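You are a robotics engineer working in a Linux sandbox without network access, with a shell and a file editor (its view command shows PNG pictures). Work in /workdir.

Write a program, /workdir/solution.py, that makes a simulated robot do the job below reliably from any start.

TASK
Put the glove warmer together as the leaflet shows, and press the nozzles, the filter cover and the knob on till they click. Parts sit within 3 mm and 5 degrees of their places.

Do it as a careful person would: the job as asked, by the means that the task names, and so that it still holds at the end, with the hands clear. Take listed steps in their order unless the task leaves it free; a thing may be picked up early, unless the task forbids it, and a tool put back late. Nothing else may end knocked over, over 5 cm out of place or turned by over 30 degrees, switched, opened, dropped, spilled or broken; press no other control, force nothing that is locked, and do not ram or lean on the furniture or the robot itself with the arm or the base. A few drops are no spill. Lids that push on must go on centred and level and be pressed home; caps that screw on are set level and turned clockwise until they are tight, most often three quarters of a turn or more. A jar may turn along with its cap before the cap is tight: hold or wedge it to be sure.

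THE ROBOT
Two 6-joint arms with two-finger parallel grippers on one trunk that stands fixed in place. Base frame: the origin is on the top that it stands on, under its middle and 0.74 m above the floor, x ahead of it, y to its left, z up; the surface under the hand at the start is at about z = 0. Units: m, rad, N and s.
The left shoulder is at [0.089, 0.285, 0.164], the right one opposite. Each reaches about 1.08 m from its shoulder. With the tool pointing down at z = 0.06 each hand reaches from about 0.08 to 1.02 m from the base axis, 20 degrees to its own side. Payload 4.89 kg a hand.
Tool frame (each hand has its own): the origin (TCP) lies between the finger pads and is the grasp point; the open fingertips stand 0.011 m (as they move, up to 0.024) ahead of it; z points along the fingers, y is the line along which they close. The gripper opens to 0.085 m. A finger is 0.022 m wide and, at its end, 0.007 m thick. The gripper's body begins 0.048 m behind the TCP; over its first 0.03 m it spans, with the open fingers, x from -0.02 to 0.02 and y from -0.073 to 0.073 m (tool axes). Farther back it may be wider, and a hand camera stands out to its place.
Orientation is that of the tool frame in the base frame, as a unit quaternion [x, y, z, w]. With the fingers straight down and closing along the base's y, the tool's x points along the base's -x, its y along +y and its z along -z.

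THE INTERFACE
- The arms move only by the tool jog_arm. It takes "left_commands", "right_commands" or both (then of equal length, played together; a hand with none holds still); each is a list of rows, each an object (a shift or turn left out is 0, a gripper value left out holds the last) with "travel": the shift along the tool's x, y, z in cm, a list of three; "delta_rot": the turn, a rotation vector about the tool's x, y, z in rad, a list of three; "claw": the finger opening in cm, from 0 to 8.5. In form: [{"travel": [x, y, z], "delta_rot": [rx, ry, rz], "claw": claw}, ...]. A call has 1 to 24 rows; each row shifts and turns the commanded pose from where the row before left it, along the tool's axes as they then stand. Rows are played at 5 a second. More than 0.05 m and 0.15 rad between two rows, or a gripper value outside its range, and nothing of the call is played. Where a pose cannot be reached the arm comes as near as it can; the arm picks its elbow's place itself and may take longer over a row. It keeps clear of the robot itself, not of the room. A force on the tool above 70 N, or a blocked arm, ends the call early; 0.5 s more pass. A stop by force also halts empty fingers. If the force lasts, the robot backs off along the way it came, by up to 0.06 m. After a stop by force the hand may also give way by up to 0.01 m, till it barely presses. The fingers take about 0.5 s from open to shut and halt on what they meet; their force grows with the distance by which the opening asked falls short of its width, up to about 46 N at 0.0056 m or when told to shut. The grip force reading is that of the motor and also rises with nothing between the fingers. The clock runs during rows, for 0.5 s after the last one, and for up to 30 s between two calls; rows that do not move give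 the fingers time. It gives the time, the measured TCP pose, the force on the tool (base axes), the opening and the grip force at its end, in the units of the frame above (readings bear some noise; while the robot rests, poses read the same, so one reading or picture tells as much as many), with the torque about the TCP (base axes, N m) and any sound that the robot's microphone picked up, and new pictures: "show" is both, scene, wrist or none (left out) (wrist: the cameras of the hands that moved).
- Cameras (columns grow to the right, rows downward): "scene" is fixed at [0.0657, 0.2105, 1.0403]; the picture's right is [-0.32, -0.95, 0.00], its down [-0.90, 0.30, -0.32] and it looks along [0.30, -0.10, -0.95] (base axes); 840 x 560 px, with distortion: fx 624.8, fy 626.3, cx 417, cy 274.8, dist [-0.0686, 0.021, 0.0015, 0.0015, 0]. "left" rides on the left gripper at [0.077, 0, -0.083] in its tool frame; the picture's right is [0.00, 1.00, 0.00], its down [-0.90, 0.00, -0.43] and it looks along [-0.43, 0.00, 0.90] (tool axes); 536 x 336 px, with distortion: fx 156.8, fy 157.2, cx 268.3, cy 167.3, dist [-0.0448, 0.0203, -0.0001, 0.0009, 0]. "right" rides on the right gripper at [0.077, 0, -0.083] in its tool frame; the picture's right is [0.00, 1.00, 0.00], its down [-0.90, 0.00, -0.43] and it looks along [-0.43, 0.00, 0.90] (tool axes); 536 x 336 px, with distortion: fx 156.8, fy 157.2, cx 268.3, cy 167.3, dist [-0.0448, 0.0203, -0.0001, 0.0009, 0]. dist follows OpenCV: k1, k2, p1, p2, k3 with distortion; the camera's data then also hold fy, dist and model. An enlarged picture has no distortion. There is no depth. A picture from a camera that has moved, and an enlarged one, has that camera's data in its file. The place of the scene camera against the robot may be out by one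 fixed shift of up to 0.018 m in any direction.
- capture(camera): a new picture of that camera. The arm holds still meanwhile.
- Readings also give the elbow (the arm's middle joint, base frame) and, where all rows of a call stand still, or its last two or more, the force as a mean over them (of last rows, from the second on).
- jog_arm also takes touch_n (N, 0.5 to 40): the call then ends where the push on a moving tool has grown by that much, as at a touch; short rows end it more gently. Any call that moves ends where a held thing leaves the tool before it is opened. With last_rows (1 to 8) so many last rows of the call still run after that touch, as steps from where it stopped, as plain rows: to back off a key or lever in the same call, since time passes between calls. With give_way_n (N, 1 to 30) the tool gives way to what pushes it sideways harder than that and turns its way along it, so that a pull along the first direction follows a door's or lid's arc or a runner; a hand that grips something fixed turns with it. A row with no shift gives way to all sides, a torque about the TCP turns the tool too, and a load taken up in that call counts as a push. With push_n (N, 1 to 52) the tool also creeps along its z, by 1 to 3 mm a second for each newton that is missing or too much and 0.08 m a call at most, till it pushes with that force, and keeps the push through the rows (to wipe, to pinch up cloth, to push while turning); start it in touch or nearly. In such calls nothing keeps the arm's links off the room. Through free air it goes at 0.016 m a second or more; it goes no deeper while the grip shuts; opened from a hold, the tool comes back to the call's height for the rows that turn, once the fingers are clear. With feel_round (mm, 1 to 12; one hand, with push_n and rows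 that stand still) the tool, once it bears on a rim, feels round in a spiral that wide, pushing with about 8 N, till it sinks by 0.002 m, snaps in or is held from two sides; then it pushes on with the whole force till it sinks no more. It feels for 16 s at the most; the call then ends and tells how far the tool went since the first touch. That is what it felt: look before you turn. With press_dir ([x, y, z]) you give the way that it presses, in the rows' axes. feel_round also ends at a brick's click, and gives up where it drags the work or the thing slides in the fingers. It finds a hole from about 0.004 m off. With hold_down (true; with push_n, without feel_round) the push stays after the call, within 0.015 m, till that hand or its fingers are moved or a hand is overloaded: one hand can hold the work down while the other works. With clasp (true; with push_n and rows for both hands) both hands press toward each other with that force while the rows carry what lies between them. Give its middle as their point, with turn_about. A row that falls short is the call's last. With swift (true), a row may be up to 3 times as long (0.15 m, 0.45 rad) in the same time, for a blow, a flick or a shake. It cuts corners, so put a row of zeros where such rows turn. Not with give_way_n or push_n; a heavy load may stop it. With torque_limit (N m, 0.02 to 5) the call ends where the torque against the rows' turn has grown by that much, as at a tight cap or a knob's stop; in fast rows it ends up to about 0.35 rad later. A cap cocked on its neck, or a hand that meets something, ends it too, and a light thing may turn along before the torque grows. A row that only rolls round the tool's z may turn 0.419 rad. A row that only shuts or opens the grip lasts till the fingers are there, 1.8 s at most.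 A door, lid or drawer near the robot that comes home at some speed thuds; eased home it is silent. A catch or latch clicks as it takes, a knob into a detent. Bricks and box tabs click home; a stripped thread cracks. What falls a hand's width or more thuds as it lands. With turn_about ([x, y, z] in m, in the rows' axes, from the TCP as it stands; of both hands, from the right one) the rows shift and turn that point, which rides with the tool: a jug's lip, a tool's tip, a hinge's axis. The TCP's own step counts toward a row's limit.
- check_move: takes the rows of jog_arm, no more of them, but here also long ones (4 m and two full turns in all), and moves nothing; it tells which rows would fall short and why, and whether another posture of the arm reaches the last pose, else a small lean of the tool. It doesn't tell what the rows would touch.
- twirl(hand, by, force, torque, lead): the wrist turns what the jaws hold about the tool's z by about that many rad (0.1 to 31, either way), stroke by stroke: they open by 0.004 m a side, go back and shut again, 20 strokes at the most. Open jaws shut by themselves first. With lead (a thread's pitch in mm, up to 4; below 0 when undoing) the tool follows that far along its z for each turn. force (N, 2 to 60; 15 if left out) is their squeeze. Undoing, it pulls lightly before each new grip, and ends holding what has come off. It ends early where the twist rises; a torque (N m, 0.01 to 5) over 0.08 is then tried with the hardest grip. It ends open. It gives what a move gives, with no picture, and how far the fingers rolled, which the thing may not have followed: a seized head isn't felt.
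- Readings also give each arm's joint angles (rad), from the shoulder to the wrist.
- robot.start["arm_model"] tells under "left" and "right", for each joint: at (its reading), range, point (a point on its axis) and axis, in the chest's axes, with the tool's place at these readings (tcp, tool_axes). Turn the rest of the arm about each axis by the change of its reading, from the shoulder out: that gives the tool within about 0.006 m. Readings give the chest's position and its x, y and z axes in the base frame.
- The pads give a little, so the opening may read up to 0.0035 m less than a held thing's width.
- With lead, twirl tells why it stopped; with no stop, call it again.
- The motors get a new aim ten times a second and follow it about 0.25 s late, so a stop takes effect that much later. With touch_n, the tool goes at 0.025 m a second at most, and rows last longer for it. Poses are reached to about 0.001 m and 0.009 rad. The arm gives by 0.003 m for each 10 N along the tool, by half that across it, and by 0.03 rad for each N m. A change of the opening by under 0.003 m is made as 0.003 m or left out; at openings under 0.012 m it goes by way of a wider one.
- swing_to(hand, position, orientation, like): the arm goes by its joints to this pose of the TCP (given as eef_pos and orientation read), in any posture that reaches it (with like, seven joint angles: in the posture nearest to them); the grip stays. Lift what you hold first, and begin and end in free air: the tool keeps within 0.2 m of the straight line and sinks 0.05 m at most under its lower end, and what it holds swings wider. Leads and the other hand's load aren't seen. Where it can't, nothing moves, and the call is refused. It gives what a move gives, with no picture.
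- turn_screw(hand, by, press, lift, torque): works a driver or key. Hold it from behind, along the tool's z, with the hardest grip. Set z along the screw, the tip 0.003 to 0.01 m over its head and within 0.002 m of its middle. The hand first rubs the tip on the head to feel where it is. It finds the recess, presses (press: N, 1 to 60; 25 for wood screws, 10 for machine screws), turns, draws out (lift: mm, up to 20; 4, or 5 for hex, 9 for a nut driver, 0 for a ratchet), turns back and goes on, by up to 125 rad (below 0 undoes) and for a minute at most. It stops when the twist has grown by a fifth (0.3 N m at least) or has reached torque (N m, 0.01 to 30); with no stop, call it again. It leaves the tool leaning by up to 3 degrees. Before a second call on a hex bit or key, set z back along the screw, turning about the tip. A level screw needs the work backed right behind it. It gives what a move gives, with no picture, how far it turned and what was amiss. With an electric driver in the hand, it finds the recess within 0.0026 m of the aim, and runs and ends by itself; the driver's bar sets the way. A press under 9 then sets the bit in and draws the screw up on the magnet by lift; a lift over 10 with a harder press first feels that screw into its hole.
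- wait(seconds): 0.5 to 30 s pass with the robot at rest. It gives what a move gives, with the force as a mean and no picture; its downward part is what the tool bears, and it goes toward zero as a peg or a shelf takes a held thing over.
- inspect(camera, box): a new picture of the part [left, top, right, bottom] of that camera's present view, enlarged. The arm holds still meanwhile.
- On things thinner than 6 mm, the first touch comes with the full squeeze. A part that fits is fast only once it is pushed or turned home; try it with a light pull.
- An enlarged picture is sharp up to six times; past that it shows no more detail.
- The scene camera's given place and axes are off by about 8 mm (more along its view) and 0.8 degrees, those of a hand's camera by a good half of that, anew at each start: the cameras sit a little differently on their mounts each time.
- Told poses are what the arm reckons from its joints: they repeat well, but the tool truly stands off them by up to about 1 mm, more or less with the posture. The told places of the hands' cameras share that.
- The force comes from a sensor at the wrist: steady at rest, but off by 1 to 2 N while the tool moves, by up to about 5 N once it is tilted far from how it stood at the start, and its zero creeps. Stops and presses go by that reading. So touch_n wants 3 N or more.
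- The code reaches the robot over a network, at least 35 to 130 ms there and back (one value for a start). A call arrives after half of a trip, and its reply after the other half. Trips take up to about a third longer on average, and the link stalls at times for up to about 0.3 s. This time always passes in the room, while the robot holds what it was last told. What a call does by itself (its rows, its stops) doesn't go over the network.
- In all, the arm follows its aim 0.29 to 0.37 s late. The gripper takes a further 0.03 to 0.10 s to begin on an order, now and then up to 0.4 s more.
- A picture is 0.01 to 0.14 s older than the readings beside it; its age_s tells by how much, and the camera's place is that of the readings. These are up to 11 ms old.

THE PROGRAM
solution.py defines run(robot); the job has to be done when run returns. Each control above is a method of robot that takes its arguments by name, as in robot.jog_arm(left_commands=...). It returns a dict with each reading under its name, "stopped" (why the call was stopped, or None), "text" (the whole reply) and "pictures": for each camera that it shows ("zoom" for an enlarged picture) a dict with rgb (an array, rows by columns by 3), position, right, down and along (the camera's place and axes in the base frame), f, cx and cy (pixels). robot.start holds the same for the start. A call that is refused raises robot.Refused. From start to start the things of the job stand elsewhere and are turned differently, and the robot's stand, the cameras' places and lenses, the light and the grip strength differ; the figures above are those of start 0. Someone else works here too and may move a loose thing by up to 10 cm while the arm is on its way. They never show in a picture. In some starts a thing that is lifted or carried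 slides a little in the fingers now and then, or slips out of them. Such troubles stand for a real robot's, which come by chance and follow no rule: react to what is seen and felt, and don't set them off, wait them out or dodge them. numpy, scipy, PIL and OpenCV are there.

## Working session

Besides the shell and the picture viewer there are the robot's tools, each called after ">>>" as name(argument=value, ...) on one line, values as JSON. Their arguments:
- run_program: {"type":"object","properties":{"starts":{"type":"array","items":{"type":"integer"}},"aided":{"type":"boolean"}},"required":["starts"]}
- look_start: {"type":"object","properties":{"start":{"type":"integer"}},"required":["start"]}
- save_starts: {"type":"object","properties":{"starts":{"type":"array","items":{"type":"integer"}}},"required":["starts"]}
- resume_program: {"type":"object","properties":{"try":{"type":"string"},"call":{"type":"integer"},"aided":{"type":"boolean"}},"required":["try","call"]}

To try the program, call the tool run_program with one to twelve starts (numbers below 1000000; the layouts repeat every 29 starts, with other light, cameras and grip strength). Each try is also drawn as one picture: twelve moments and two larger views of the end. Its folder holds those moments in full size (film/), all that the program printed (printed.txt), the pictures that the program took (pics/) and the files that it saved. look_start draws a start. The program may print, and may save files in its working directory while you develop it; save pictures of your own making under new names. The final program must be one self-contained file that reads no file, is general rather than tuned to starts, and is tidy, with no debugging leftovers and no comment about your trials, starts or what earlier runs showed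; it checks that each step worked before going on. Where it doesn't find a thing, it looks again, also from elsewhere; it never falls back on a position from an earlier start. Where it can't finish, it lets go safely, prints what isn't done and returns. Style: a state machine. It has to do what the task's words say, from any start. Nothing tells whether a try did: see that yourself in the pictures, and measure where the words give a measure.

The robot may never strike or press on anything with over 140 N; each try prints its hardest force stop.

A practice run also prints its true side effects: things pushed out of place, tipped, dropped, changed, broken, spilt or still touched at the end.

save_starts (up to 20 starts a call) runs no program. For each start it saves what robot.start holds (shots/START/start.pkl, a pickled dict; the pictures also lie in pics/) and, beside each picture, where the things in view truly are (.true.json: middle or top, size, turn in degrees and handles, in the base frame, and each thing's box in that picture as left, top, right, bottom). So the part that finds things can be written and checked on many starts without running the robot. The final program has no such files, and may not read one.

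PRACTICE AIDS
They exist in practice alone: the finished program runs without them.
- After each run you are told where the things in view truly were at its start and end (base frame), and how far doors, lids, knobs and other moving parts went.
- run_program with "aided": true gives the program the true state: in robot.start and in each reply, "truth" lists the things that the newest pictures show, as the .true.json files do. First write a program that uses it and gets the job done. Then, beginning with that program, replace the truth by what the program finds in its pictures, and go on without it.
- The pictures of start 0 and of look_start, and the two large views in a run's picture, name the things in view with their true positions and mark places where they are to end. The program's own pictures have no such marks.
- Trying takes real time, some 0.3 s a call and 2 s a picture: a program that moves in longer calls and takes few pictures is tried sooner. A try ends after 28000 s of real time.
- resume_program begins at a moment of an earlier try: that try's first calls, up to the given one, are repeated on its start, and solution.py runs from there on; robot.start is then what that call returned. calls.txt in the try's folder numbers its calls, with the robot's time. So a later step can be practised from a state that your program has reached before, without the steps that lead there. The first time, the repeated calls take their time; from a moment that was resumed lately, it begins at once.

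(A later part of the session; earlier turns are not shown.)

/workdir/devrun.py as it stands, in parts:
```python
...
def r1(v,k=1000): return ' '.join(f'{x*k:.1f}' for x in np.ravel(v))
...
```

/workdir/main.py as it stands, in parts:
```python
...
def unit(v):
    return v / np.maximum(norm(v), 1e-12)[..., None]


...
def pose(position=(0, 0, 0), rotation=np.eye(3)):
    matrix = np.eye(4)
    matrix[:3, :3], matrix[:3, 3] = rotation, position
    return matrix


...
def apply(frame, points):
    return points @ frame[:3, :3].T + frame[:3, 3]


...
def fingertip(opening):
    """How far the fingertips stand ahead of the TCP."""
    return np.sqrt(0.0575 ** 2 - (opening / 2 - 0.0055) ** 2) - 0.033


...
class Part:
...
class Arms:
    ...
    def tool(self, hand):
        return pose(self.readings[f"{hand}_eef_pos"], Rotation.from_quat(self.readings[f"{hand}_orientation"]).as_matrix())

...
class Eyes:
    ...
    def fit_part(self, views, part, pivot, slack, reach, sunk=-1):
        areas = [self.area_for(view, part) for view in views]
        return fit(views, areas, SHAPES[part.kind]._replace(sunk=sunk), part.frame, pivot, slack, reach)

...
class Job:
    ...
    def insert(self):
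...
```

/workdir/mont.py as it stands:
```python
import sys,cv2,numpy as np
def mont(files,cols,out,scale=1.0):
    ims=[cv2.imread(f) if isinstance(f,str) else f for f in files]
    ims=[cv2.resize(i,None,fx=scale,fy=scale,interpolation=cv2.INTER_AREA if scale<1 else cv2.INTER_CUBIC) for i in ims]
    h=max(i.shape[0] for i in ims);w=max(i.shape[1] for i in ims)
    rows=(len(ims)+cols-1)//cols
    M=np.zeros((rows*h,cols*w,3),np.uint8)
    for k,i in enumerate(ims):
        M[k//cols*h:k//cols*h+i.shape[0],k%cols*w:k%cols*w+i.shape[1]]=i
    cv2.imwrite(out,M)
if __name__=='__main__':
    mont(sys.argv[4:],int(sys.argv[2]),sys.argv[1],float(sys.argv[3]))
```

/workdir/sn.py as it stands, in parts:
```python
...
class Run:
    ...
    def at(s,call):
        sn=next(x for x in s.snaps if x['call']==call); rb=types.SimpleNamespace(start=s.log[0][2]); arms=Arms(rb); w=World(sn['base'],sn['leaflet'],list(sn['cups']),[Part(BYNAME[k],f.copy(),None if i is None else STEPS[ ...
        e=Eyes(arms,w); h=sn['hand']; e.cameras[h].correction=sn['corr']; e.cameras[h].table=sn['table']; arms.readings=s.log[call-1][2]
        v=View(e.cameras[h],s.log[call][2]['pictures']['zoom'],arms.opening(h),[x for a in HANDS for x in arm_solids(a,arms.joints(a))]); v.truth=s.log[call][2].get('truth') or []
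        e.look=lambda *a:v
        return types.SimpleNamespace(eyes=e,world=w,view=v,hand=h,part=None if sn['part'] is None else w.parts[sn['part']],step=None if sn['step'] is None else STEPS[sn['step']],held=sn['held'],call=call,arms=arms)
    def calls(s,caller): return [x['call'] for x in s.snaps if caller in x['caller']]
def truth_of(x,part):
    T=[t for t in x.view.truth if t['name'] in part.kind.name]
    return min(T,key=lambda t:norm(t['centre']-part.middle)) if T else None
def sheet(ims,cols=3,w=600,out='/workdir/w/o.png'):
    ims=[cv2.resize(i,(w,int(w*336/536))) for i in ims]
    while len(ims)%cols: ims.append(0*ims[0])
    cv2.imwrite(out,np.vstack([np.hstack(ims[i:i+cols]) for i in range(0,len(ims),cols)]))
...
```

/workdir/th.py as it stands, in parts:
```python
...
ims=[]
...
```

```bash
cd /workdir; grep -n -B14 -A30 "doesn't go in" runs/020_start37/log.txt | cut -c1-220
```

```text
44-    #124 base(1) sup 1.00 sight 0.46 moved -2.8 -0.9 yaw -79.44 | err -0.4 -0.2 yaw -80.0
45-    #126 timer knob sup 0.95 sight 0.67 moved 0.7 1.6 0.0 tilt 0.2 | err -1.1 -0.5 -0.4 tilt 0
46-    #131 base(1) sup 0.99 sight 0.34 moved -0.1 -0.2 yaw -79.44 | err -0.5 -0.4 yaw -80.0
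47-insert [127-131] t=208.6 cpu 0.1 off 0.2 0.0 1.3 rot -0.2 -0.1 0.0 F [ 0.2 -0.1  0.8] -> PRESS
48-   >> 136 214.3 None snap
49-    peak [-3.9, -6.5, 23.9] at -0.5 -0.3 -1.3 end -0.5 -0.3 -1.3 6 True
50-press [132-137] t=216.1 cpu 0.0 off -0.4 -0.3 0.0 rot 0.1 -0.2 -0.0 F [-0.2 -0.4  1. ] -> RELEASE
51-    #141 timer knob sup 1.00 sight 1.00 moved -0.0 -0.6 0.0 tilt 0.0 | err -1.0 -1.6 -0.0 tilt 0
52-plan [142-141] t=219.7 cpu 0.4 == drip tray left cost 1.3 lean 0 pick 92 at [ 0.429 -0.076  0.   ] 
53-    #147 base(1) sup 1.00 sight 0.16 moved 1.4 -0.8 yaw -79.58 | err 1.0 -1.1 yaw -80.0
54-    #149 drip tray sup 0.99 sight 1.00 moved 2.4 0.1 0.0 tilt 0.0 | err 1.1 -0.7 0.0 tilt 0
55-grasp [150-155] t=246.2 cpu 0.0 gap 0.0499
56-    #159 base(1) sup 0.81 sight 0.42 moved 2.3 0.0 yaw -79.32 | err 1.9 -0.1 yaw -80.0
57-    #161 drip tray sup 0.75 sight 0.50 moved -0.3 0.0 0.0 tilt 0.6 | err 1.0 -0.9 4.3 tilt 1
58:insert: the drip tray doesn't go in
59-recover [166-167] t=260.6 cpu 0.0 
60-plan [168-167] t=260.6 cpu 0.0 
61-    #171 base(1) sup 0.82 sight 0.42 moved 0.2 0.2 yaw -79.30 | err 2.1 0.1 yaw -80.0
62-    #173 drip tray sup 0.74 sight 0.51 moved -0.0 0.2 0.0 tilt 0.3 | err 0.3 -0.0 5.1 tilt 1
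63:insert: the drip tray doesn't go in
64-recover [178-179] t=273.1 cpu 0.0 
65-plan [180-179] t=273.1 cpu 0.0 
66-    #183 base(1) sup 0.81 sight 0.42 moved -0.1 -0.0 yaw -79.27 | err 2.0 0.1 yaw -80.0
67-    #185 drip tray sup 0.93 sight 0.50 moved -0.1 0.1 -0.2 tilt 0.6 | err 0.9 0.1 5.0 tilt 0
68:insert: the drip tray doesn't go in
69-recover [190-191] t=286.3 cpu 0.0 
70-plan [192-191] t=286.3 cpu 0.0 
71-    #195 base(1) sup 0.81 sight 0.42 moved -0.3 -0.1 yaw -79.26 | err 1.7 0.0 yaw -80.0
72-    #197 drip tray sup 0.90 sight 0.50 moved 0.4 0.2 -0.2 tilt 0.7 | err 1.2 -0.2 4.8 tilt 0
73:insert: the drip tray doesn't go in
74-recover [202-203] t=299.3 cpu 0.0 
75-plan [204-203] t=299.3 cpu 0.0 
76-    #207 drip tray sup 0.75 sight 0.50 moved 1.0 0.5 -0.0 tilt 0.1 | err 1.8 1.5 3.8 tilt 1
77-insert [208-210] t=309.1 cpu 0.0 off 0.5 0.0 5.1 rot 0.1 0.0 0.0 F [0.  0.2 0.9] -> RELEASE
78-    #214 drip tray sup 0.81 sight 1.00 moved 0.6 -1.1 0.0 tilt 0.0 | err 2.6 -0.1 0.0 tilt 0
79-plan [215-214] t=313.2 cpu 0.3 == drip tray left cost 1.7 lean 0 pick 180 at [ 0.461 -0.181  0.   ] 
80-    #218 base(1) sup 0.00 sight 0.00 moved 0.0 0.0 yaw -79.26 | err 1.7 0.0 yaw -80.0
81-    #220 drip tray sup 0.81 sight 1.00 moved -0.0 -0.1 0.0 tilt 0.0 | err 2.6 -0.2 0.0 tilt 0
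82-grasp [221-227] t=331.4 cpu 0.0 gap 0.0499
83-    #231 base(1) sup 0.81 sight 0.42 moved 0.3 -0.3 yaw -79.25 | err 2.0 -0.3 yaw -80.0
84-    #233 drip tray sup 1.00 sight 0.50 moved -0.3 1.3 -0.1 tilt 0.1 | err 1.5 -1.2 0.4 tilt 0
85-    #238 base(1) sup 0.80 sight 0.39 moved -0.2 0.4 yaw -79.39 | err 1.8 0.1 yaw -80.0
86-insert [234-238] t=344.5 cpu 0.1 off 0.2 -0.3 0.1 rot 0.0 -0.1 0.1 F [-0.3  0.5  0.6] -> RELEASE
87-    #242 drip tray sup 1.00 sight 1.00 moved -0.0 0.6 0.0 tilt 0.0 | err 2.2 -0.4 -0.0 tilt 0
88-plan [243-242] t=348.3 cpu 0.2 == long tube left cost 0.2 lean 0 pick -160 at [0.437 0.391 0.006] 
89-    #246 base(1) sup 0.00 sight 0.00 moved 0.0 0.0 yaw -79.25 | err 2.0 -0.3 yaw -80.0
90-    #248 long tube sup 0.97 sight 1.00 moved 1.0 0.9 0.0 tilt 0.0 | err 0.8 1.0 0.0 tilt 0
91-grasp [249-252] t=363.9 cpu 0.0 gap 0.0307
92-    #256 base(1) sup 0.96 sight 0.37 moved -0.4 0.2 yaw -79.25 | err 1.7 -0.1 yaw -80.0
93-    #258 long tube sup 0.51 sight 0.79 moved -0.1 0.4 0.0 tilt 0.3 | err 0.6 0.4 4.2 tilt 1
94-    #258 long tube sup 0.89 sight 0.81 moved 0.3 0.4 -4.1 tilt 0.6 | err 1.0 0.2 0.1 tilt 1
95-    #258 long tube sup 0.90 sight 0.81 moved 0.2 0.4 -3.9 tilt 0.7 | err 0.9 0.3 0.3 tilt 1
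96-    #258 long tube sup 0.00 sight 0.34 moved -27.9 -1.3 76.6 tilt 47.1 | err -24.5 12.6 80.8 tilt 1
97-    #263 base(1) sup 0.73 sight 0.58 moved -0.1 0.3 yaw -79.32 | err 1.6 0.2 yaw -80.0
98-insert [259-263] t=378.0 cpu 0.1 off -0.4 -0.1 0.3 rot 0.0 0.2 0.0 F [-0.4  0.3  0.9] -> RELEASE
99-    #267 long tube sup 0.94 sight 1.00 moved 1.0 -0.1 0.0 tilt 0.0 | err 1.9 0.1 -0.0 tilt 0
100-plan [268-267] t=382.0 cpu 0.1 == long tube left cost 0.2 lean 0 pick -170 at [0.37  0.385 0.006] 
101-    #271 base(1) sup 0.84 sight 0.48 moved 0.4 -0.5 yaw -79.38 | err 2.0 -0.6 yaw -80.0
102-    #273 long tube sup 1.00 sight 1.00 moved 1.6 1.3 0.0 tilt 0.0 | err 0.9 0.3 0.0 tilt 0
103-grasp [274-277] t=397.1 cpu 0.0 gap 0.0316
```

```bash
cd /workdir; cat dv.py th.py; cat > w/a1.py <<'E'
import sys; sys.path.insert(0,'/workdir')
from sn import *
R=Run('020_start37'); ims=[]
for c in (161,185,197,233):
    x=R.at(c); p=x.part; v=x.view; t=truth_of(x,p)
    pads = apply(v.tool, (fingertip(2 * p.kind.radius) - 0.008) * EZ)
    across = unit(np.cross(v.tool[:3, 1], p.axis))
    pivot = pose(pads, np.column_stack([across, np.cross(p.axis, across), p.axis]))
    print(c, 'prior err',r1(p.middle-t['centre']))
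    for slack,reach in (((0.0005, 0.0005, 0.0001, 0.005, 0.006, 0.005), 0.0024),((0.0005, 0.0005, 0.005, 0.005, 0.006, 0.005), 0.0024),((0.0005, 0.0005, 0.005, 0.005, 0.006, 0.005), 0.008), ((0.004, 0.0005, 0.004, 0.003, 0.06, 0.005), 0.008)):
        f=x.eyes.fit_part([v],p,pivot,slack,reach); print('   ',round(f.support,2),round(f.sight,2),r1(Part(p.kind,f.frame).middle-t['centre']))
    ims.append(cv2.cvtColor(np.clip(v.rgb,0,255).astype(np.uint8),cv2.COLOR_RGB2BGR))
sheet(ims,2,800)
E
python3 w/a1.py
```

```text
"""draw fits of a replayed run: python dv.py RUN call [call ...]"""
from devrun import *
import io,contextlib
from mont import mont
def draw(v,shape=None,frame=None,area=None,reach=.0012,im=None):
    im=np.ascontiguousarray((255*(v.rgb[...,::-1]/255)**.8).astype('u1')) if im is None else im
    area=v.open_area() if area is None else area
    cv2.drawContours(im,cv2.findContours(area.astype('u1'),cv2.RETR_LIST,cv2.CHAIN_APPROX_NONE)[0],-1,(255,255,0),1)
    if shape:
        P,W,o,wo,_=measure(v,area,shape,frame,reach)
        for p,e,k in zip(v.project(P)[0],o,wo): cv2.circle(im,tuple((p*16).round().astype(int)),24,(0,0,255) if np.isnan(e) else ((0,255,0) if k==1 else (255,255,0)) if abs(e)<.0005 else (255,0,255),-1,cv2.LINE_AA,4)
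    return im
if __name__=='__main__':
    keep=[]
    with contextlib.redirect_stdout(io.StringIO()): job,rec=replay(sys.argv[1],keep)
    ims=[]
    for c in map(int,sys.argv[2:]):
        for call,views,shape,f0,f in keep:
            if call==c: ims.append(draw(views[-1],shape,f.frame)); cv2.putText(ims[-1],f'{c} {f.support:.2f}',(5,20),0,.7,(0,255,255),2)
    h=min(i.shape[0] for i in ims); ims=[cv2.resize(i,(700,int(700*i.shape[0]/i.shape[1]))) for i in ims]
    while len(ims)%2: ims.append(0*ims[0])
    cv2.imwrite('w/o.png',np.vstack([np.hstack(ims[i:i+2]) for i in range(0,len(ims),2)]))
# in-hand fits, offline
from sn import *
ims=[]
for name in sys.argv[1].split(','):
    R=Run(name)
    for c in R.calls('locate_held'):
        x=R.at(c); p=x.part; f0=p.frame.copy(); res=[]; fp=x.eyes.fit_part
        def f(*a): r=fp(*a); res.append(r); return r
        x.eyes.fit_part=f; ok=x.eyes.locate_held(x.hand,p); t=truth_of(x,p); ax=x.view.tool[:3,:3]
        d=(p.frame-f0)[:3,3]
        print(c,p.kind.name[:8],' '.join(f'{r.support:.2f}/{r.sight:.2f}' for r in res),[i for i,r in enumerate(res) if r.frame is p.frame],'foot moved',r1(d),f'tilt {np.degrees(np.arccos(min(1,p.axis[2]))):.1f}',('| err '+r1(p.middle-t['centre'])+f' tilt {t["tilt"]}') if t else '')
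        if str(c) in sys.argv[2:]: ims.append(label(draw(x.view,SHAPES[p.kind],p.frame,x.eyes.area_for(x.view,p)),str(c)))
if ims: sheet(ims,2,750)
161 prior err 1.0 -1.2 4.3
    0.75 0.5 1.0 -0.9 4.3
    0.98 0.76 2.3 -1.8 -0.9
    0.98 0.76 2.3 -1.8 -0.9
    0.98 0.76 2.3 -1.8 -0.8
185 prior err 0.8 0.0 5.1
    0.93 0.5 0.9 0.1 5.0
    0.91 0.53 1.1 -0.2 3.5
    0.96 0.76 1.9 -0.7 -0.2
    0.96 0.76 1.9 -0.7 -0.1
197 prior err 0.9 0.1 5.0
    0.9 0.5 1.2 -0.2 4.8
    0.84 0.67 1.4 -0.5 2.7
    1.0 0.76 2.1 -0.9 -0.2
    1.0 0.75 2.1 -1.0 -0.0
233 prior err 0.2 -1.8 0.4
    1.0 0.5 1.5 -1.2 0.4
    1.0 0.5 1.5 -1.2 -0.1
    1.0 0.5 1.5 -1.2 -0.1
    1.0 0.5 1.5 -1.2 -0.1
```

View /workdir/w/o.png

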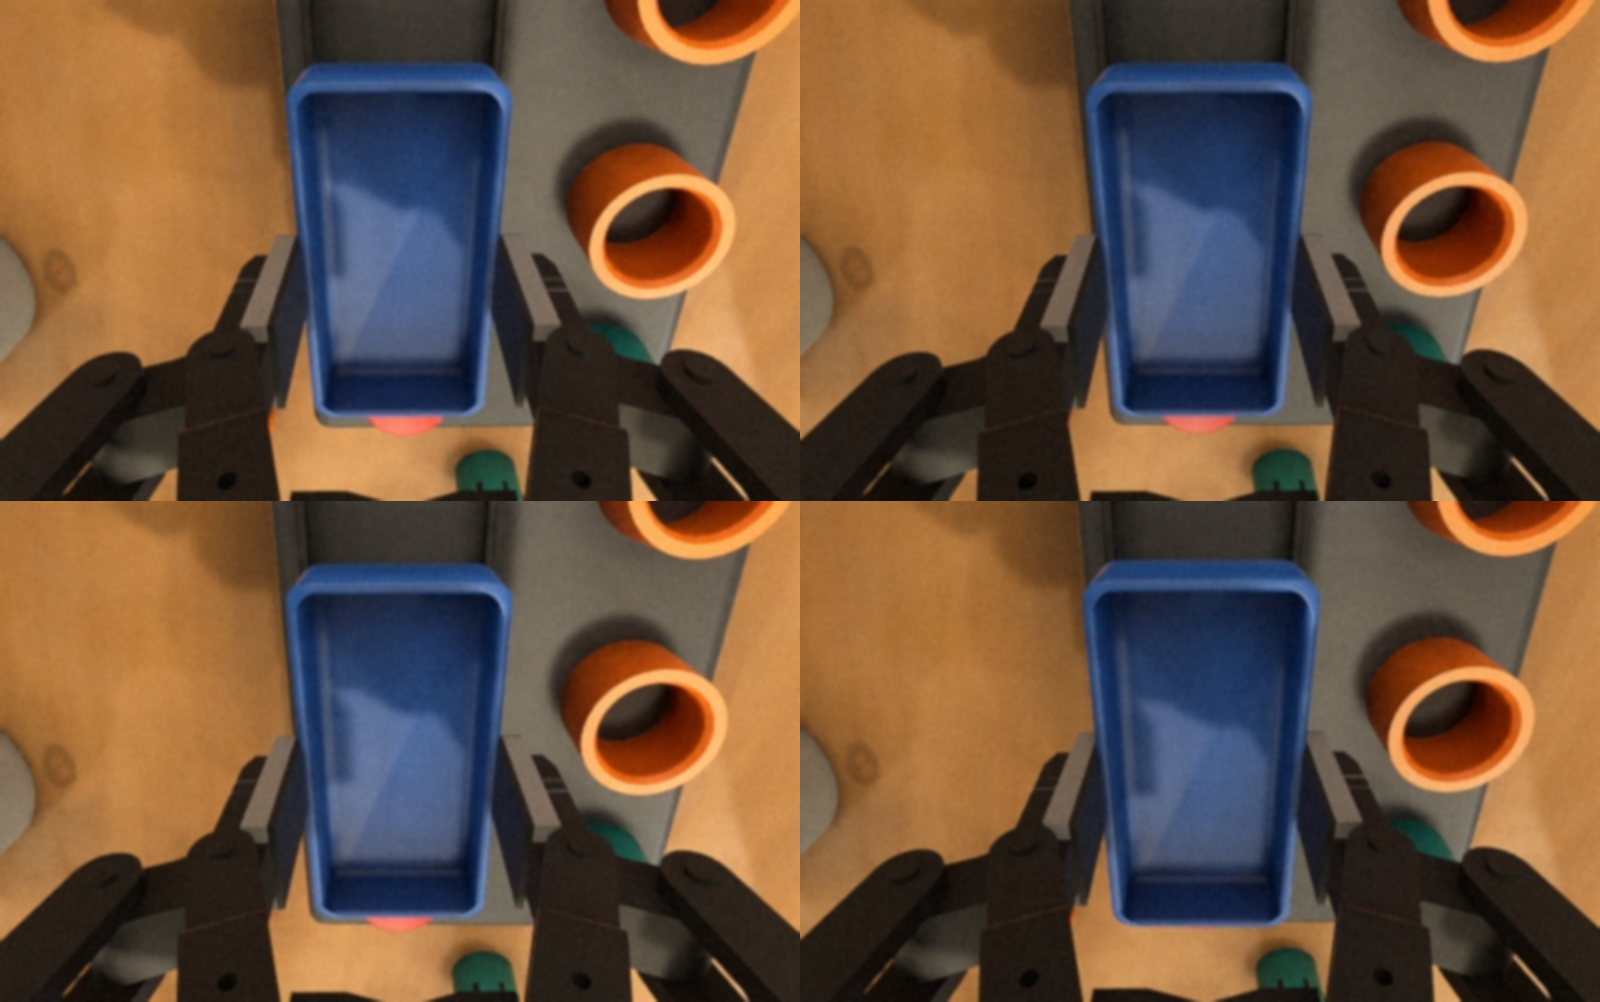

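```bash
cd /workdir; cat > w/a2.py <<'E'
import sys; sys.path.insert(0,'/workdir')
from sn import *
from multiprocessing import Pool
def one(name):
    R=Run(name); out=[]
    for c in R.calls('locate_held'):
        x=R.at(c); p=x.part; v=x.view; t=truth_of(x,p)
        if not t: continue
        pads = apply(v.tool, (fingertip(2 * p.kind.radius) - 0.008) * EZ)
        across = unit(np.cross(v.tool[:3, 1], p.axis))
        pivot = pose(pads, np.column_stack([across, np.cross(p.axis, across), p.axis]))
        s=f'{name[4:]} {c} {p.kind.name[:8]:8} lean {np.degrees(np.arcsin(v.tool[2,0])):3.0f} prior {r1(pivot[:3,:3].T@(p.middle-t["centre"])):15} tilt {t["tilt"]} |'
        for slack,reach in (((0.0005, 0.0005, 0.0001, 0.005, 0.006, 0.005), 0.0024),((0.0005, 0.0005, 0.005, 0.005, 0.006, 0.005), 0.008)):
            f=x.eyes.fit_part([v],p,pivot,slack,reach); s+=f' {f.support:.2f}/{f.sight:.2f} dz {1000*(Part(p.kind,f.frame).middle-p.middle)[2]:5.1f} |'
        out.append((p.kind.name,s))
    return out
if __name__=='__main__':
    names=[d.split('/')[-1] for d in sorted(glob.glob('/workdir/runs/020*'))]
    with Pool(8) as P: res=sum(P.map(one,names),[])
    for k,s in sorted(res,key=lambda r:r[0]): print(s)
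E
nproc; python3 w/a2.py
```

```text
2
start30 70 air filt lean  20 prior -1.0 -0.1 -0.6  tilt 0 | 0.98/0.75 dz  -0.0 | 0.98/0.75 dz  -0.3 |
start31 100 air filt lean  40 prior 0.4 0.8 -0.5    tilt 0 | 0.96/0.75 dz  -0.0 | 0.96/0.75 dz  -0.2 |
start32 103 air filt lean  30 prior 1.4 0.8 -0.3    tilt 0 | 0.91/0.76 dz  -0.0 | 0.94/0.75 dz  -0.2 |
start34 70 air filt lean  40 prior -1.3 0.2 0.2    tilt 0 | 1.00/0.74 dz   0.0 | 1.00/0.74 dz   0.1 |
start36 69 air filt lean  30 prior -0.3 0.6 0.2    tilt 0 | 0.98/0.74 dz   0.0 | 0.98/0.74 dz   0.1 |
start37 68 air filt lean  20 prior 0.1 0.2 4.6     tilt 2 | 0.65/0.75 dz  -0.1 | 0.98/0.76 dz  -4.3 |
start39 72 air filt lean  40 prior 0.8 0.3 0.5     tilt 0 | 0.98/0.75 dz  -0.1 | 0.98/0.75 dz  -0.5 |
start40 70 air filt lean  10 prior -1.0 -0.0 -0.5  tilt 0 | 0.96/0.78 dz  -0.1 | 0.96/0.79 dz  -0.8 |
start41 70 air filt lean  20 prior -1.4 1.3 0.3    tilt 0 | 1.00/0.76 dz  -0.1 | 0.95/0.78 dz  -0.4 |
start42 117 air filt lean -40 prior 0.2 0.1 0.3     tilt 0 | 0.98/0.78 dz  -0.0 | 0.98/0.78 dz  -0.1 |
start30 217 drip tra lean  50 prior -1.5 0.2 -0.4   tilt 0 | 0.91/0.47 dz  -0.1 | 0.94/0.46 dz  -0.9 |
start31 212 drip tra lean   0 prior 0.9 0.3 0.5     tilt 0 | 0.98/0.76 dz  -0.1 | 1.00/0.76 dz  -0.7 |
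start32 200 drip tra lean  30 prior -0.1 -0.7 0.5   tilt 0 | 0.94/0.47 dz  -0.0 | 0.94/0.49 dz  -0.5 |
start34 165 drip tra lean -10 prior 0.7 0.2 0.1     tilt 0 | 0.99/0.79 dz  -0.1 | 0.99/0.79 dz  -0.8 |
start36 185 drip tra lean  -0 prior -0.5 -0.6 -0.6  tilt 0 | 0.98/0.72 dz   0.0 | 0.98/0.72 dz   0.0 |
start37 161 drip tra lean  -0 prior 1.4 0.8 4.3     tilt 1 | 0.75/0.50 dz   0.0 | 0.98/0.76 dz  -5.2 |
start37 173 drip tra lean  -0 prior 0.1 0.1 5.1     tilt 1 | 0.74/0.51 dz   0.0 | 0.98/0.74 dz  -5.0 |
start37 185 drip tra lean  -0 prior 0.1 0.8 5.1     tilt 0 | 0.93/0.50 dz  -0.2 | 0.96/0.76 dz  -5.3 |
start37 197 drip tra lean   0 prior 0.0 0.9 5.0     tilt 0 | 0.90/0.50 dz  -0.2 | 1.00/0.76 dz  -5.1 |
start37 207 drip tra lean   1 prior 0.8 0.9 3.9     tilt 1 | 0.75/0.50 dz  -0.0 | 0.98/0.75 dz  -5.5 |
start37 233 drip tra lean   0 prior 1.8 -0.1 0.4    tilt 0 | 1.00/0.50 dz  -0.1 | 1.00/0.50 dz  -0.5 |
start39 166 drip tra lean  50 prior 0.7 -0.2 -0.5   tilt 0 | 0.97/0.40 dz   0.0 | 0.97/0.40 dz   0.2 |
start40 181 drip tra lean  -0 prior -0.6 -0.1 -0.2  tilt 0 | 1.00/0.79 dz  -0.1 | 1.00/0.79 dz  -0.5 |
start41 163 drip tra lean  10 prior 0.1 0.9 0.5     tilt 0 | 0.96/0.72 dz  -0.1 | 0.96/0.72 dz  -0.3 |
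start42 215 drip tra lean  11 prior 1.2 -0.1 0.0    tilt 0 | 1.00/0.51 dz  -0.1 | 0.97/0.51 dz  -1.0 |
start30 115 filter c lean  10 prior -0.6 0.2 2.7    tilt 0 | 0.84/0.89 dz  -0.2 | 1.00/0.91 dz  -2.8 |
start31 125 filter c lean  -0 prior 0.6 0.2 0.1     tilt 0 | 1.00/0.89 dz   0.0 | 1.00/0.89 dz  -0.0 |
start32 129 filter c lean -10 prior -0.4 0.5 -0.4   tilt 0 | 0.94/0.89 dz   0.1 | 0.94/0.89 dz   0.6 |
start34 96 filter c lean  10 prior -1.6 -0.0 -3.8  tilt 3 | 0.21/0.90 dz  -0.0 | 0.96/0.89 dz   3.8 |
start36 97 filter c lean  10 prior 0.7 -0.1 -0.6   tilt 0 | 0.97/0.91 dz  -0.0 | 0.97/0.91 dz  -0.4 |
start37 94 filter c lean -10 prior 1.8 -0.4 -0.5   tilt 0 | 1.00/0.90 dz  -0.0 | 1.00/0.90 dz  -0.0 |
start39 97 filter c lean  10 prior 0.8 0.4 -0.5    tilt 0 | 1.00/0.90 dz  -0.0 | 1.00/0.91 dz  -0.2 |
start40 95 filter c lean  -0 prior 0.2 0.0 -0.0    tilt 0 | 1.00/0.89 dz   0.0 | 1.00/0.89 dz   0.0 |
start41 96 filter c lean  -0 prior -1.3 0.7 0.1    tilt 0 | 1.00/0.89 dz   0.0 | 1.00/0.88 dz   0.2 |
start42 146 filter c lean  10 prior 1.7 0.1 -0.4    tilt 0 | 1.00/0.90 dz  -0.0 | 1.00/0.90 dz  -0.3 |
start30 245 long tub lean  -0 prior -0.9 0.0 -0.2   tilt 0 | 0.80/0.80 dz   0.0 | 0.67/0.82 dz   1.7 |
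start30 272 long tub lean   0 prior -0.8 -0.2 -0.4  tilt 0 | 0.80/0.84 dz  -0.0 | 0.62/0.83 dz   1.2 |
start31 237 long tub lean  -0 prior 0.8 -0.1 -0.9   tilt 0 | 0.90/0.80 dz   0.1 | 0.90/0.80 dz   0.5 |
start31 262 long tub lean   0 prior 0.4 0.2 -0.5    tilt 0 | 0.77/0.80 dz   0.0 | 0.75/0.79 dz   0.5 |
start32 227 long tub lean   0 prior 1.1 -0.5 -0.1   tilt 0 | 0.88/0.80 dz  -0.1 | 0.88/0.80 dz  -0.5 |
start32 252 long tub lean  -0 prior 1.0 -0.3 0.2    tilt 0 | 0.90/0.84 dz  -0.1 | 0.89/0.84 dz  -0.5 |
start34 191 long tub lean   0 prior -0.6 -0.4 -0.4  tilt 0 | 0.81/0.80 dz   0.1 | 0.81/0.80 dz   0.5 |
start34 219 long tub lean  -1 prior -1.1 0.0 0.3    tilt 0 | 0.75/0.84 dz   0.0 | 0.63/0.83 dz   2.1 |
start36 210 long tub lean   0 prior 0.7 0.7 -0.4    tilt 0 | 0.77/0.84 dz   0.0 | 0.48/0.72 dz   7.0 |
start36 236 long tub lean  -0 prior 0.7 -0.0 -0.2   tilt 0 | 0.77/0.83 dz   0.0 | 0.77/0.83 dz  -0.0 |
start37 258 long tub lean  -0 prior 0.5 0.2 4.2     tilt 1 | 0.51/0.79 dz   0.0 | 0.89/0.81 dz  -4.1 |
start37 283 long tub lean  -0 prior 1.7 0.6 0.3     tilt 0 | 0.89/0.85 dz   0.1 | 0.89/0.85 dz   0.5 |
start39 193 long tub lean   0 prior 1.3 0.1 -0.6    tilt 0 | 0.91/0.82 dz   0.1 | 0.91/0.82 dz   0.4 |
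start39 220 long tub lean   0 prior 0.5 0.4 0.1     tilt 0 | 0.90/0.84 dz  -0.0 | 0.90/0.84 dz  -0.3 |
start40 207 long tub lean  -0 prior 0.0 0.0 0.1     tilt 0 | 0.68/0.84 dz  -0.0 | 0.68/0.84 dz  -0.0 |
start40 233 long tub lean   0 prior -0.4 -0.7 0.3   tilt 0 | 0.76/0.84 dz   0.0 | 0.45/0.81 dz   5.8 |
start41 188 long tub lean  -0 prior 0.8 -0.2 -0.0   tilt 0 | 0.88/0.79 dz  -0.0 | 0.88/0.79 dz  -0.3 |
start41 214 long tub lean  -0 prior -0.1 0.7 0.2    tilt 0 | 0.87/0.80 dz   0.0 | 0.87/0.80 dz   0.1 |
start42 240 long tub lean   0 prior 1.5 -0.0 -0.1   tilt 1 | 0.81/0.78 dz   0.0 | 0.81/0.79 dz   0.4 |
start42 265 long tub lean  -0 prior 0.6 -0.3 -0.6   tilt 0 | 0.76/0.85 dz   0.1 | 0.77/0.84 dz   1.1 |
start30 348 orange n lean  -0 prior -0.7 -0.1 -0.9  tilt 1 | 1.00/0.56 dz   0.1 | 1.00/0.56 dz   0.3 |
start30 383 orange n lean  -0 prior 1.2 -0.4 -0.1   tilt 1 | 0.93/0.57 dz   0.0 | 0.93/0.57 dz   0.3 |
start31 340 orange n lean   0 prior -0.2 0.2 0.1    tilt 0 | 1.00/0.54 dz   0.0 | 1.00/0.54 dz   0.2 |
start31 377 orange n lean  -0 prior 1.5 -0.2 -0.3   tilt 0 | 0.85/0.57 dz   0.0 | 0.82/0.57 dz   0.1 |
start32 330 orange n lean  -0 prior 1.2 0.3 -0.8    tilt 1 | 0.99/0.57 dz  -0.0 | 0.99/0.57 dz  -0.1 |
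start32 365 orange n lean   0 prior 0.3 -0.4 -0.5   tilt 0 | 0.90/0.58 dz  -0.0 | 0.90/0.58 dz  -0.0 |
start36 317 orange n lean   0 prior 0.8 -0.4 0.3    tilt 0 | 0.95/0.54 dz   0.0 | 0.95/0.54 dz   0.2 |
start36 354 orange n lean   0 prior -0.1 -0.5 -0.4  tilt 0 | 0.97/0.56 dz   0.0 | 0.97/0.56 dz   0.3 |
start37 361 orange n lean   1 prior 1.4 0.4 -0.6    tilt 0 | 0.98/0.43 dz   0.1 | 0.98/0.43 dz   0.7 |
start37 398 orange n lean   0 prior 1.2 -0.1 -0.2   tilt 0 | 0.97/0.43 dz   0.0 | 0.97/0.43 dz   0.5 |
start39 298 orange n lean   0 prior 1.3 -0.1 -0.0   tilt 0 | 1.00/0.57 dz   0.0 | 1.00/0.57 dz   0.0 |
start39 336 orange n lean -10 prior 1.2 -0.4 -0.3   tilt 0 | 0.92/0.56 dz   0.2 | 0.92/0.51 dz   0.7 |
start40 308 orange n lean  -0 prior -0.5 -0.3 0.3   tilt 0 | 0.97/0.56 dz   0.1 | 0.96/0.56 dz   0.3 |
start40 345 orange n lean  -0 prior -1.2 -0.1 0.0   tilt 0 | 0.98/0.57 dz   0.0 | 0.98/0.57 dz   0.3 |
start41 292 orange n lean  -0 prior 0.2 0.2 -0.5    tilt 0 | 0.92/0.58 dz   0.1 | 0.90/0.57 dz   0.4 |
start41 328 orange n lean   0 prior 1.3 -0.8 -0.3   tilt 0 | 0.94/0.53 dz   0.0 | 0.94/0.53 dz   0.1 |
start42 342 orange n lean  -0 prior 1.4 0.1 -0.3    tilt 0 | 1.00/0.53 dz  -0.0 | 1.00/0.56 dz   0.0 |
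start42 377 orange n lean  10 prior -0.6 0.2 -0.8   tilt 0 | 0.92/0.60 dz   0.1 | 0.94/0.60 dz   0.7 |
start30 297 short tu lean  10 prior -0.4 -0.1 -0.3  tilt 0 | 0.89/0.76 dz   0.0 | 0.88/0.76 dz   0.4 |
start30 323 short tu lean  20 prior -0.5 -0.3 0.5   tilt 0 | 0.82/0.79 dz   0.0 | 0.82/0.78 dz   0.5 |
start31 287 short tu lean  10 prior 0.4 0.0 0.3     tilt 0 | 0.92/0.80 dz   0.0 | 0.92/0.80 dz   0.1 |
start31 312 short tu lean  20 prior 1.4 0.3 -0.4    tilt 0 | 0.84/0.79 dz   0.0 | 0.84/0.79 dz   0.1 |
start32 280 short tu lean  10 prior 1.3 -0.5 0.3    tilt 1 | 0.88/0.76 dz  -0.1 | 0.89/0.77 dz  -0.8 |
start32 305 short tu lean  20 prior 1.1 0.5 -0.5    tilt 0 | 0.64/0.80 dz   0.0 | 0.66/0.81 dz   0.4 |
start34 244 short tu lean  20 prior -0.2 0.5 0.3    tilt 0 | 0.92/0.80 dz   0.1 | 0.92/0.79 dz   0.9 |
start36 261 short tu lean  10 prior 0.0 0.4 -0.4    tilt 0 | 0.87/0.78 dz   0.0 | 0.87/0.77 dz   0.3 |
start36 289 short tu lean -20 prior 0.2 0.2 0.3     tilt 0 | 0.76/0.79 dz  -0.1 | 0.77/0.79 dz  -0.4 |
start37 311 short tu lean  10 prior 1.3 0.9 -0.2    tilt 0 | 0.86/0.79 dz  -0.0 | 0.86/0.79 dz   0.1 |
start37 336 short tu lean  20 prior 1.7 0.6 -0.1    tilt 0 | 0.85/0.81 dz   0.0 | 0.84/0.81 dz   0.4 |
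start39 245 short tu lean  10 prior 0.9 0.5 0.2     tilt 0 | 0.97/0.80 dz   0.0 | 0.97/0.80 dz   0.2 |
start39 273 short tu lean  20 prior 1.7 -0.1 -0.4   tilt 0 | 0.77/0.77 dz   0.0 | 0.78/0.75 dz   0.9 |
start40 258 short tu lean   0 prior -0.3 -0.4 0.3   tilt 0 | 0.85/0.80 dz  -0.0 | 0.85/0.80 dz  -0.1 |
start40 283 short tu lean  10 prior -0.4 -0.0 -0.1  tilt 0 | 0.90/0.76 dz   0.1 | 0.90/0.75 dz   0.6 |
start41 239 short tu lean  10 prior 0.7 0.3 0.4     tilt 0 | 0.86/0.71 dz  -0.0 | 0.86/0.71 dz  -0.6 |
start41 265 short tu lean  20 prior 0.1 0.3 -0.5    tilt 0 | 0.77/0.72 dz   0.0 | 0.77/0.72 dz   0.6 |
start42 290 short tu lean  10 prior 1.1 -0.5 0.1    tilt 0 | 0.86/0.79 dz   0.0 | 0.87/0.79 dz   0.3 |
start42 317 short tu lean -20 prior -0.5 0.2 -0.2   tilt 0 | 0.67/0.86 dz  -0.1 | 0.39/0.87 dz  -8.7 |
start30 418 teal noz lean  10 prior -0.3 0.3 -0.3   tilt 0 | 0.72/0.64 dz   0.0 | 0.72/0.64 dz   0.6 |
start30 453 teal noz lean  10 prior 1.3 -0.2 0.3    tilt 0 | 0.74/0.64 dz   0.0 | 0.77/0.65 dz  -0.3 |
start31 412 teal noz lean  20 prior 1.0 -0.3 0.1    tilt 0 | 0.78/0.67 dz   0.0 | 0.79/0.67 dz   0.6 |
start31 450 teal noz lean -10 prior 0.7 -0.2 0.1    tilt 0 | 0.87/0.62 dz   0.1 | 0.87/0.62 dz   0.5 |
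start32 401 teal noz lean  -0 prior -0.3 -0.0 -0.3  tilt 0 | 0.78/0.60 dz  -0.1 | 0.77/0.60 dz  -0.4 |
start32 437 teal noz lean -10 prior -0.2 -0.2 -0.1  tilt 0 | 0.88/0.61 dz   0.1 | 0.89/0.61 dz   0.5 |
start36 390 teal noz lean  -0 prior 0.7 -0.0 0.3    tilt 0 | 0.85/0.61 dz  -0.1 | 0.86/0.61 dz  -0.3 |
start36 424 teal noz lean  10 prior 1.8 -0.2 0.1    tilt 0 | 0.67/0.65 dz  -0.0 | 0.67/0.65 dz   0.0 |
start37 431 teal noz lean  10 prior 1.5 0.6 -0.5    tilt 0 | 0.64/0.65 dz   0.0 | 0.64/0.65 dz   0.3 |
start37 467 teal noz lean  10 prior -0.3 0.7 0.2    tilt 0 | 0.73/0.65 dz   0.1 | 0.70/0.64 dz   0.8 |
start39 372 teal noz lean  10 prior -0.7 -0.2 -0.7  tilt 0 | 0.72/0.65 dz   0.0 | 0.70/0.65 dz   0.4 |
start39 419 teal noz lean  10 prior 0.7 -0.6 -0.2   tilt 0 | 0.80/0.64 dz   0.0 | 0.80/0.64 dz   0.3 |
start40 381 teal noz lean  20 prior 0.6 0.5 -0.1    tilt 0 | 0.62/0.67 dz   0.1 | 0.62/0.67 dz   1.2 |
start40 414 teal noz lean   0 prior 0.5 0.4 0.0     tilt 0 | 0.84/0.61 dz  -0.0 | 0.84/0.61 dz  -0.3 |
start41 365 teal noz lean  10 prior -0.2 -0.3 -0.2  tilt 0 | 0.67/0.68 dz   0.1 | 0.63/0.67 dz   1.0 |
start41 400 teal noz lean  -0 prior -0.1 0.5 -0.5   tilt 0 | 0.75/0.61 dz  -0.0 | 0.75/0.61 dz  -0.2 |
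start42 415 teal noz lean  10 prior -0.8 -0.5 -0.1  tilt 0 | 0.70/0.65 dz   0.0 | 0.74/0.65 dz   0.1 |
start42 450 teal noz lean  20 prior -0.5 -0.3 -0.7  tilt 0 | 0.82/0.68 dz   0.1 | 0.77/0.67 dz   1.7 |
start30 148 timer kn lean   0 prior 1.0 -0.2 0.4    tilt 0 | 0.83/0.67 dz  -0.1 | 0.83/0.67 dz  -0.5 |
start31 158 timer kn lean  -0 prior 0.4 -0.4 0.1    tilt 0 | 0.98/0.67 dz  -0.1 | 0.98/0.67 dz  -0.5 |
start32 162 timer kn lean   0 prior -1.1 0.4 -0.6   tilt 0 | 0.93/0.65 dz  -0.0 | 0.93/0.65 dz  -0.3 |
start34 129 timer kn lean  -0 prior 0.9 0.5 -0.0    tilt 0 | 0.94/0.65 dz  -0.1 | 0.94/0.65 dz  -0.6 |
start36 131 timer kn lean   0 prior 0.9 0.1 0.2     tilt 0 | 0.87/0.67 dz  -0.1 | 0.89/0.67 dz  -1.0 |
start37 126 timer kn lean   0 prior -0.8 -0.3 -0.4  tilt 0 | 0.95/0.67 dz   0.0 | 0.92/0.64 dz   0.3 |
start39 129 timer kn lean  -0 prior -0.6 -0.1 0.0   tilt 0 | 0.93/0.65 dz  -0.0 | 0.93/0.65 dz  -0.1 |
start40 128 timer kn lean   0 prior 0.7 0.9 -0.5    tilt 0 | 0.96/0.65 dz  -0.1 | 0.96/0.65 dz  -0.6 |
start41 128 timer kn lean  -0 prior 0.8 -0.0 -0.8   tilt 0 | 0.96/0.67 dz   0.0 | 0.98/0.65 dz   0.1 |
start42 179 timer kn lean  -0 prior -1.6 0.1 -0.1   tilt 0 | 0.96/0.64 dz  -0.1 | 0.97/0.64 dz  -0.4 |
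```

```bash
cd /workdir; grep -n -B8 -A8 "can't be made out" runs/020_start39/log.txt | cut -c1-200; echo; sed -n 10,50p runs/020_start42/log.txt | cut -c1-200; echo; sed -n 14,36p runs/020_start34/log.txt | cut -c1-200
```

```text
133-press [378-388] t=576.1 cpu 0.0 off 0.3 -0.3 -0.8 rot 0.4 -0.1 0.0 F [-0.7  0.4  0.4] -> RELEASE
134-    #392 teal nozzle sup 1.00 sight 1.00 moved 0.4 -0.1 0.0 tilt 0.0 | err -0.6 -1.0 -0.0 tilt 0
135-plan [393-392] t=580.0 cpu 0.9 == teal nozzle left cost 1.4 lean 10 pick 130 at [ 0.331 -0.087  0.   ] 
136-    #399 base(1) sup 1.00 sight 0.13 moved -0.2 -0.2 yaw -90.38 | err 1.3 -0.1 yaw -90.0
137-    #401 teal nozzle sup 0.74 sight 1.00 moved 2.5 0.7 0.0 tilt 0.0 | err 1.5 -0.7 0.0 tilt 0
138-grasp [402-405] t=606.8 cpu 0.0 gap 0.0376
139-    #409 short tube sup 0.42 sight 1.00 moved 0.5 -3.5 0.0 tilt 0.0 | err 1.4 -2.9 -0.5 tilt 0
140-    #411 base(1) sup 0.00 sight 0.00 moved 0.0 0.0 yaw -90.24 | err 1.5 0.1 yaw -90.0
141:align: the place of the teal nozzle can't be made out
142-recover [412-413] t=615.0 cpu 0.0 
143-plan [414-413] t=615.0 cpu 0.0 
144-    #417 short tube sup 0.99 sight 1.00 moved -0.5 -0.7 0.0 tilt 0.0 | err 0.3 -0.1 -0.5 tilt 0
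145-    #419 teal nozzle sup 0.80 sight 0.64 moved -0.7 0.8 0.0 tilt 0.5 | err 0.1 -0.2 -0.2 tilt 0
146-    #424 base(1) sup 0.00 sight 0.00 moved 0.0 0.0 yaw -90.24 | err 1.5 0.1 yaw -90.0
147-insert [420-424] t=628.4 cpu 0.0 off 0.1 0.1 8.0 rot -0.0 -0.1 0.0 F [0.1 0.2 0.1] -> PRESS
148-   >> 433 638.6 None snap
149-    peak [-0.5, 3.1, 27.4] at -0.2 -0.2 -4.3 end -0.1 -0.1 -8.1 10 True

    #53 drip tray sup 0.36 sight 1.00 moved 0.8 6.5 0.0 tilt 0.0 | err -24.2 27.5 0.0 tilt 0
take_stock [50-53] t=98.6 cpu 1.9 
plan [54-53] t=98.6 cpu 0.4 == air filter left cost 1.7 lean 40 pick 80 at [0.083 0.299 0.   ] 
    #57 base(1) sup 1.00 sight 0.10 moved -1.3 0.3 yaw -92.90 | err 0.1 -0.6 yaw -93.0
    #59 air filter sup 1.00 sight 1.00 moved -0.6 7.0 0.0 tilt 0.0 | err 0.8 -0.3 0.0 tilt 0
    #61 air filter sup 1.00 sight 1.00 moved 0.0 -0.0 0.0 tilt 0.0 | err 0.8 -0.4 0.0 tilt 0
grasp: the fingers haven't taken the air filter
recover [69-70] t=122.0 cpu 0.0 
plan [71-70] t=122.0 cpu 0.3 == air filter left cost 1.8 lean -40 pick -90 at [0.083 0.306 0.   ] 
    #74 base(1) sup 0.00 sight 0.00 moved 0.0 0.0 yaw -92.83 | err 1.5 -0.9 yaw -93.0
    #76 air filter sup 0.99 sight 1.00 moved -0.5 0.8 0.0 tilt 0.0 | err 0.4 0.5 0.0 tilt 0
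grasp: the fingers haven't taken the air filter
recover [84-85] t=143.6 cpu 0.0 
plan [86-85] t=143.6 cpu 0.3 == air filter left cost 1.8 lean -40 pick -90 at [0.082 0.306 0.   ] 
    #88 base(1) sup 0.00 sight 0.00 moved 0.0 0.0 yaw -92.83 | err 1.5 -0.9 yaw -93.0
    #90 air filter sup 0.99 sight 1.00 moved -0.0 0.1 0.0 tilt 0.0 | err 0.4 0.6 0.0 tilt 0
grasp: the fingers haven't taken the air filter
recover [98-99] t=159.1 cpu 0.0 
plan [100-99] t=159.1 cpu 0.3 == air filter left cost 1.8 lean -40 pick -90 at [0.082 0.307 0.   ] 
    #102 base(1) sup 0.00 sight 0.00 moved 0.0 0.0 yaw -92.83 | err 1.5 -0.9 yaw -93.0
    #104 air filter sup 1.00 sight 1.00 moved 0.2 0.1 0.0 tilt 0.0 | err 0.6 0.7 0.0 tilt 0
grasp [105-108] t=170.8 cpu 0.0 gap 0.0456
carry: the arm fell short
recover [110-111] t=173.8 cpu 0.0 
plan [112-111] t=173.8 cpu 0.0 
    #115 base(1) sup 0.98 sight 0.17 moved -0.7 -0.1 yaw -92.85 | err 0.8 -1.0 yaw -93.0
    #117 air filter sup 0.98 sight 0.78 moved 0.1 0.2 -0.0 tilt 0.7 | err -0.4 -0.1 0.3 tilt 0
    #122 base(1) sup 0.92 sight 0.24 moved -0.4 0.1 yaw -92.89 | err 0.4 -0.9 yaw -93.0
insert [118-122] t=186.6 cpu 0.1 off -0.0 0.7 0.4 rot 0.1 -0.0 -0.2 F [-0.4 -0.1  1.2] -> RELEASE
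    #126 air filter sup 0.00 sight 0.00 moved 0.0 0.0 0.0 tilt 0.0 | err 0.3 -0.8 -0.0 tilt 0
    #129 air filter sup 0.90 sight 1.00 moved 0.8 -0.2 0.0 tilt 0.0 | err 1.0 -1.0 -0.0 tilt 0
plan [130-129] t=193.1 cpu 0.8 == filter cover left cost 1.8 lean 10 pick 110 at [0.355 0.451 0.   ] 
    #134 base(1) sup 0.00 sight 0.00 moved 0.0 0.0 yaw -92.85 | err 0.8 -1.0 yaw -93.0
    #136 filter cover sup 0.99 sight 1.00 moved 1.5 -0.1 0.0 tilt 0.0 | err 1.0 -0.9 0.0 tilt 0
grasp [137-140] t=215.4 cpu 0.0 gap 0.0556
    #144 base(1) sup 0.95 sight 0.48 moved 0.4 -0.1 yaw -92.83 | err 1.2 -1.1 yaw -93.0
    #146 filter cover sup 1.00 sight 0.90 moved -1.0 0.9 -0.0 tilt 0.6 | err 0.3 -1.2 -0.4 tilt 0
    #151 base(1) sup 0.77 sight 0.51 moved -0.0 0.1 yaw -92.84 | err 1.1 -0.9 yaw -93.0
insert [147-151] t=229.5 cpu 0.1 off -0.3 0.4 2.5 rot -0.2 -0.1 0.1 F [0.  0.3 0.3] -> PRESS
   >> 155 234.3 None snap
    peak [0.4, 0.6, 13.7] at -0.3 0.3 -2.5 end -0.3 0.3 -2.5 5 True

    #54 drip tray sup 0.59 sight 1.00 moved -4.2 1.9 0.0 tilt 0.0 | err -1.2 0.9 -0.0 tilt 0
    #54 drip tray sup 0.36 sight 0.90 moved 3.8 10.3 0.0 tilt 0.0 | err -21.2 29.3 0.0 tilt 0
    #54 drip tray sup 0.41 sight 0.76 moved 6.1 0.4 0.0 tilt 0.0 | err -30.9 -16.6 -0.0 tilt 0
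take_stock [51-54] t=98.8 cpu 2.8 
plan [55-54] t=98.8 cpu 0.3 == air filter left cost 2.3 lean 40 pick 160 at [0.205 0.513 0.   ] 
    #58 base(1) sup 0.00 sight 0.00 moved 0.0 0.0 yaw -87.79 | err -0.6 0.0 yaw -88.0
    #60 air filter sup 1.00 sight 1.00 moved -2.3 0.2 0.0 tilt 0.0 | err -1.1 0.5 0.0 tilt 0
grasp [61-64] t=116.8 cpu 0.0 gap 0.0455
    #68 base(1) sup 0.96 sight 0.42 moved -0.2 -0.1 yaw -87.75 | err -0.8 -0.0 yaw -88.0
    #70 air filter sup 1.00 sight 0.74 moved 0.8 -0.8 0.0 tilt 0.3 | err -0.3 0.7 0.2 tilt 0
    #76 base(1) sup 0.84 sight 0.32 moved -5.6 2.4 yaw -90.56 | err -6.3 2.4 yaw -88.0
insert [71-76] t=132.0 cpu 0.1 off 0.4 0.2 1.9 rot -0.1 -0.1 0.1 F [ 0.6 -0.4 -4.2] -> RELEASE
    #80 air filter sup 1.00 sight 1.00 moved -0.1 -0.1 0.0 tilt 0.0 | err -1.2 -0.0 -2.0 tilt 0
plan [81-80] t=136.3 cpu 0.5 == filter cover left cost 1.7 lean 10 pick 130 at [0.343 0.489 0.   ] 
    #84 base(1) sup 0.00 sight 0.00 moved 0.0 0.0 yaw -87.75 | err -0.8 -0.0 yaw -88.0
    #86 filter cover sup 0.97 sight 1.00 moved -0.5 0.0 0.0 tilt 0.0 | err -0.5 -0.2 0.0 tilt 0
grasp [87-90] t=154.5 cpu 0.0 gap 0.0559
    #94 base(1) sup 0.95 sight 0.49 moved -0.4 0.0 yaw -87.75 | err -1.1 0.0 yaw -88.0
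    #96 filter cover sup 0.21 sight 0.90 moved -0.3 0.5 -0.0 tilt 0.3 | err 1.5 1.3 -3.8 tilt 3
    #96 filter cover sup 0.96 sight 0.89 moved 1.5 -0.7 3.8 tilt 1.2 | err -0.5 0.6 -0.0 tilt 3
    #96 filter cover sup 0.97 sight 0.90 moved 2.0 -0.7 3.1 tilt 2.9 | err -0.8 0.1 -0.7 tilt 3
    #96 filter cover sup 0.32 sight 0.32 moved 18.4 -0.0 26.7 tilt 52.8 | err -10.1 -13.3 23.0 tilt 3
    #101 base(1) sup 0.82 sight 0.53 moved 0.2 0.1 yaw -87.81 | err -0.9 0.1 yaw -88.0
```

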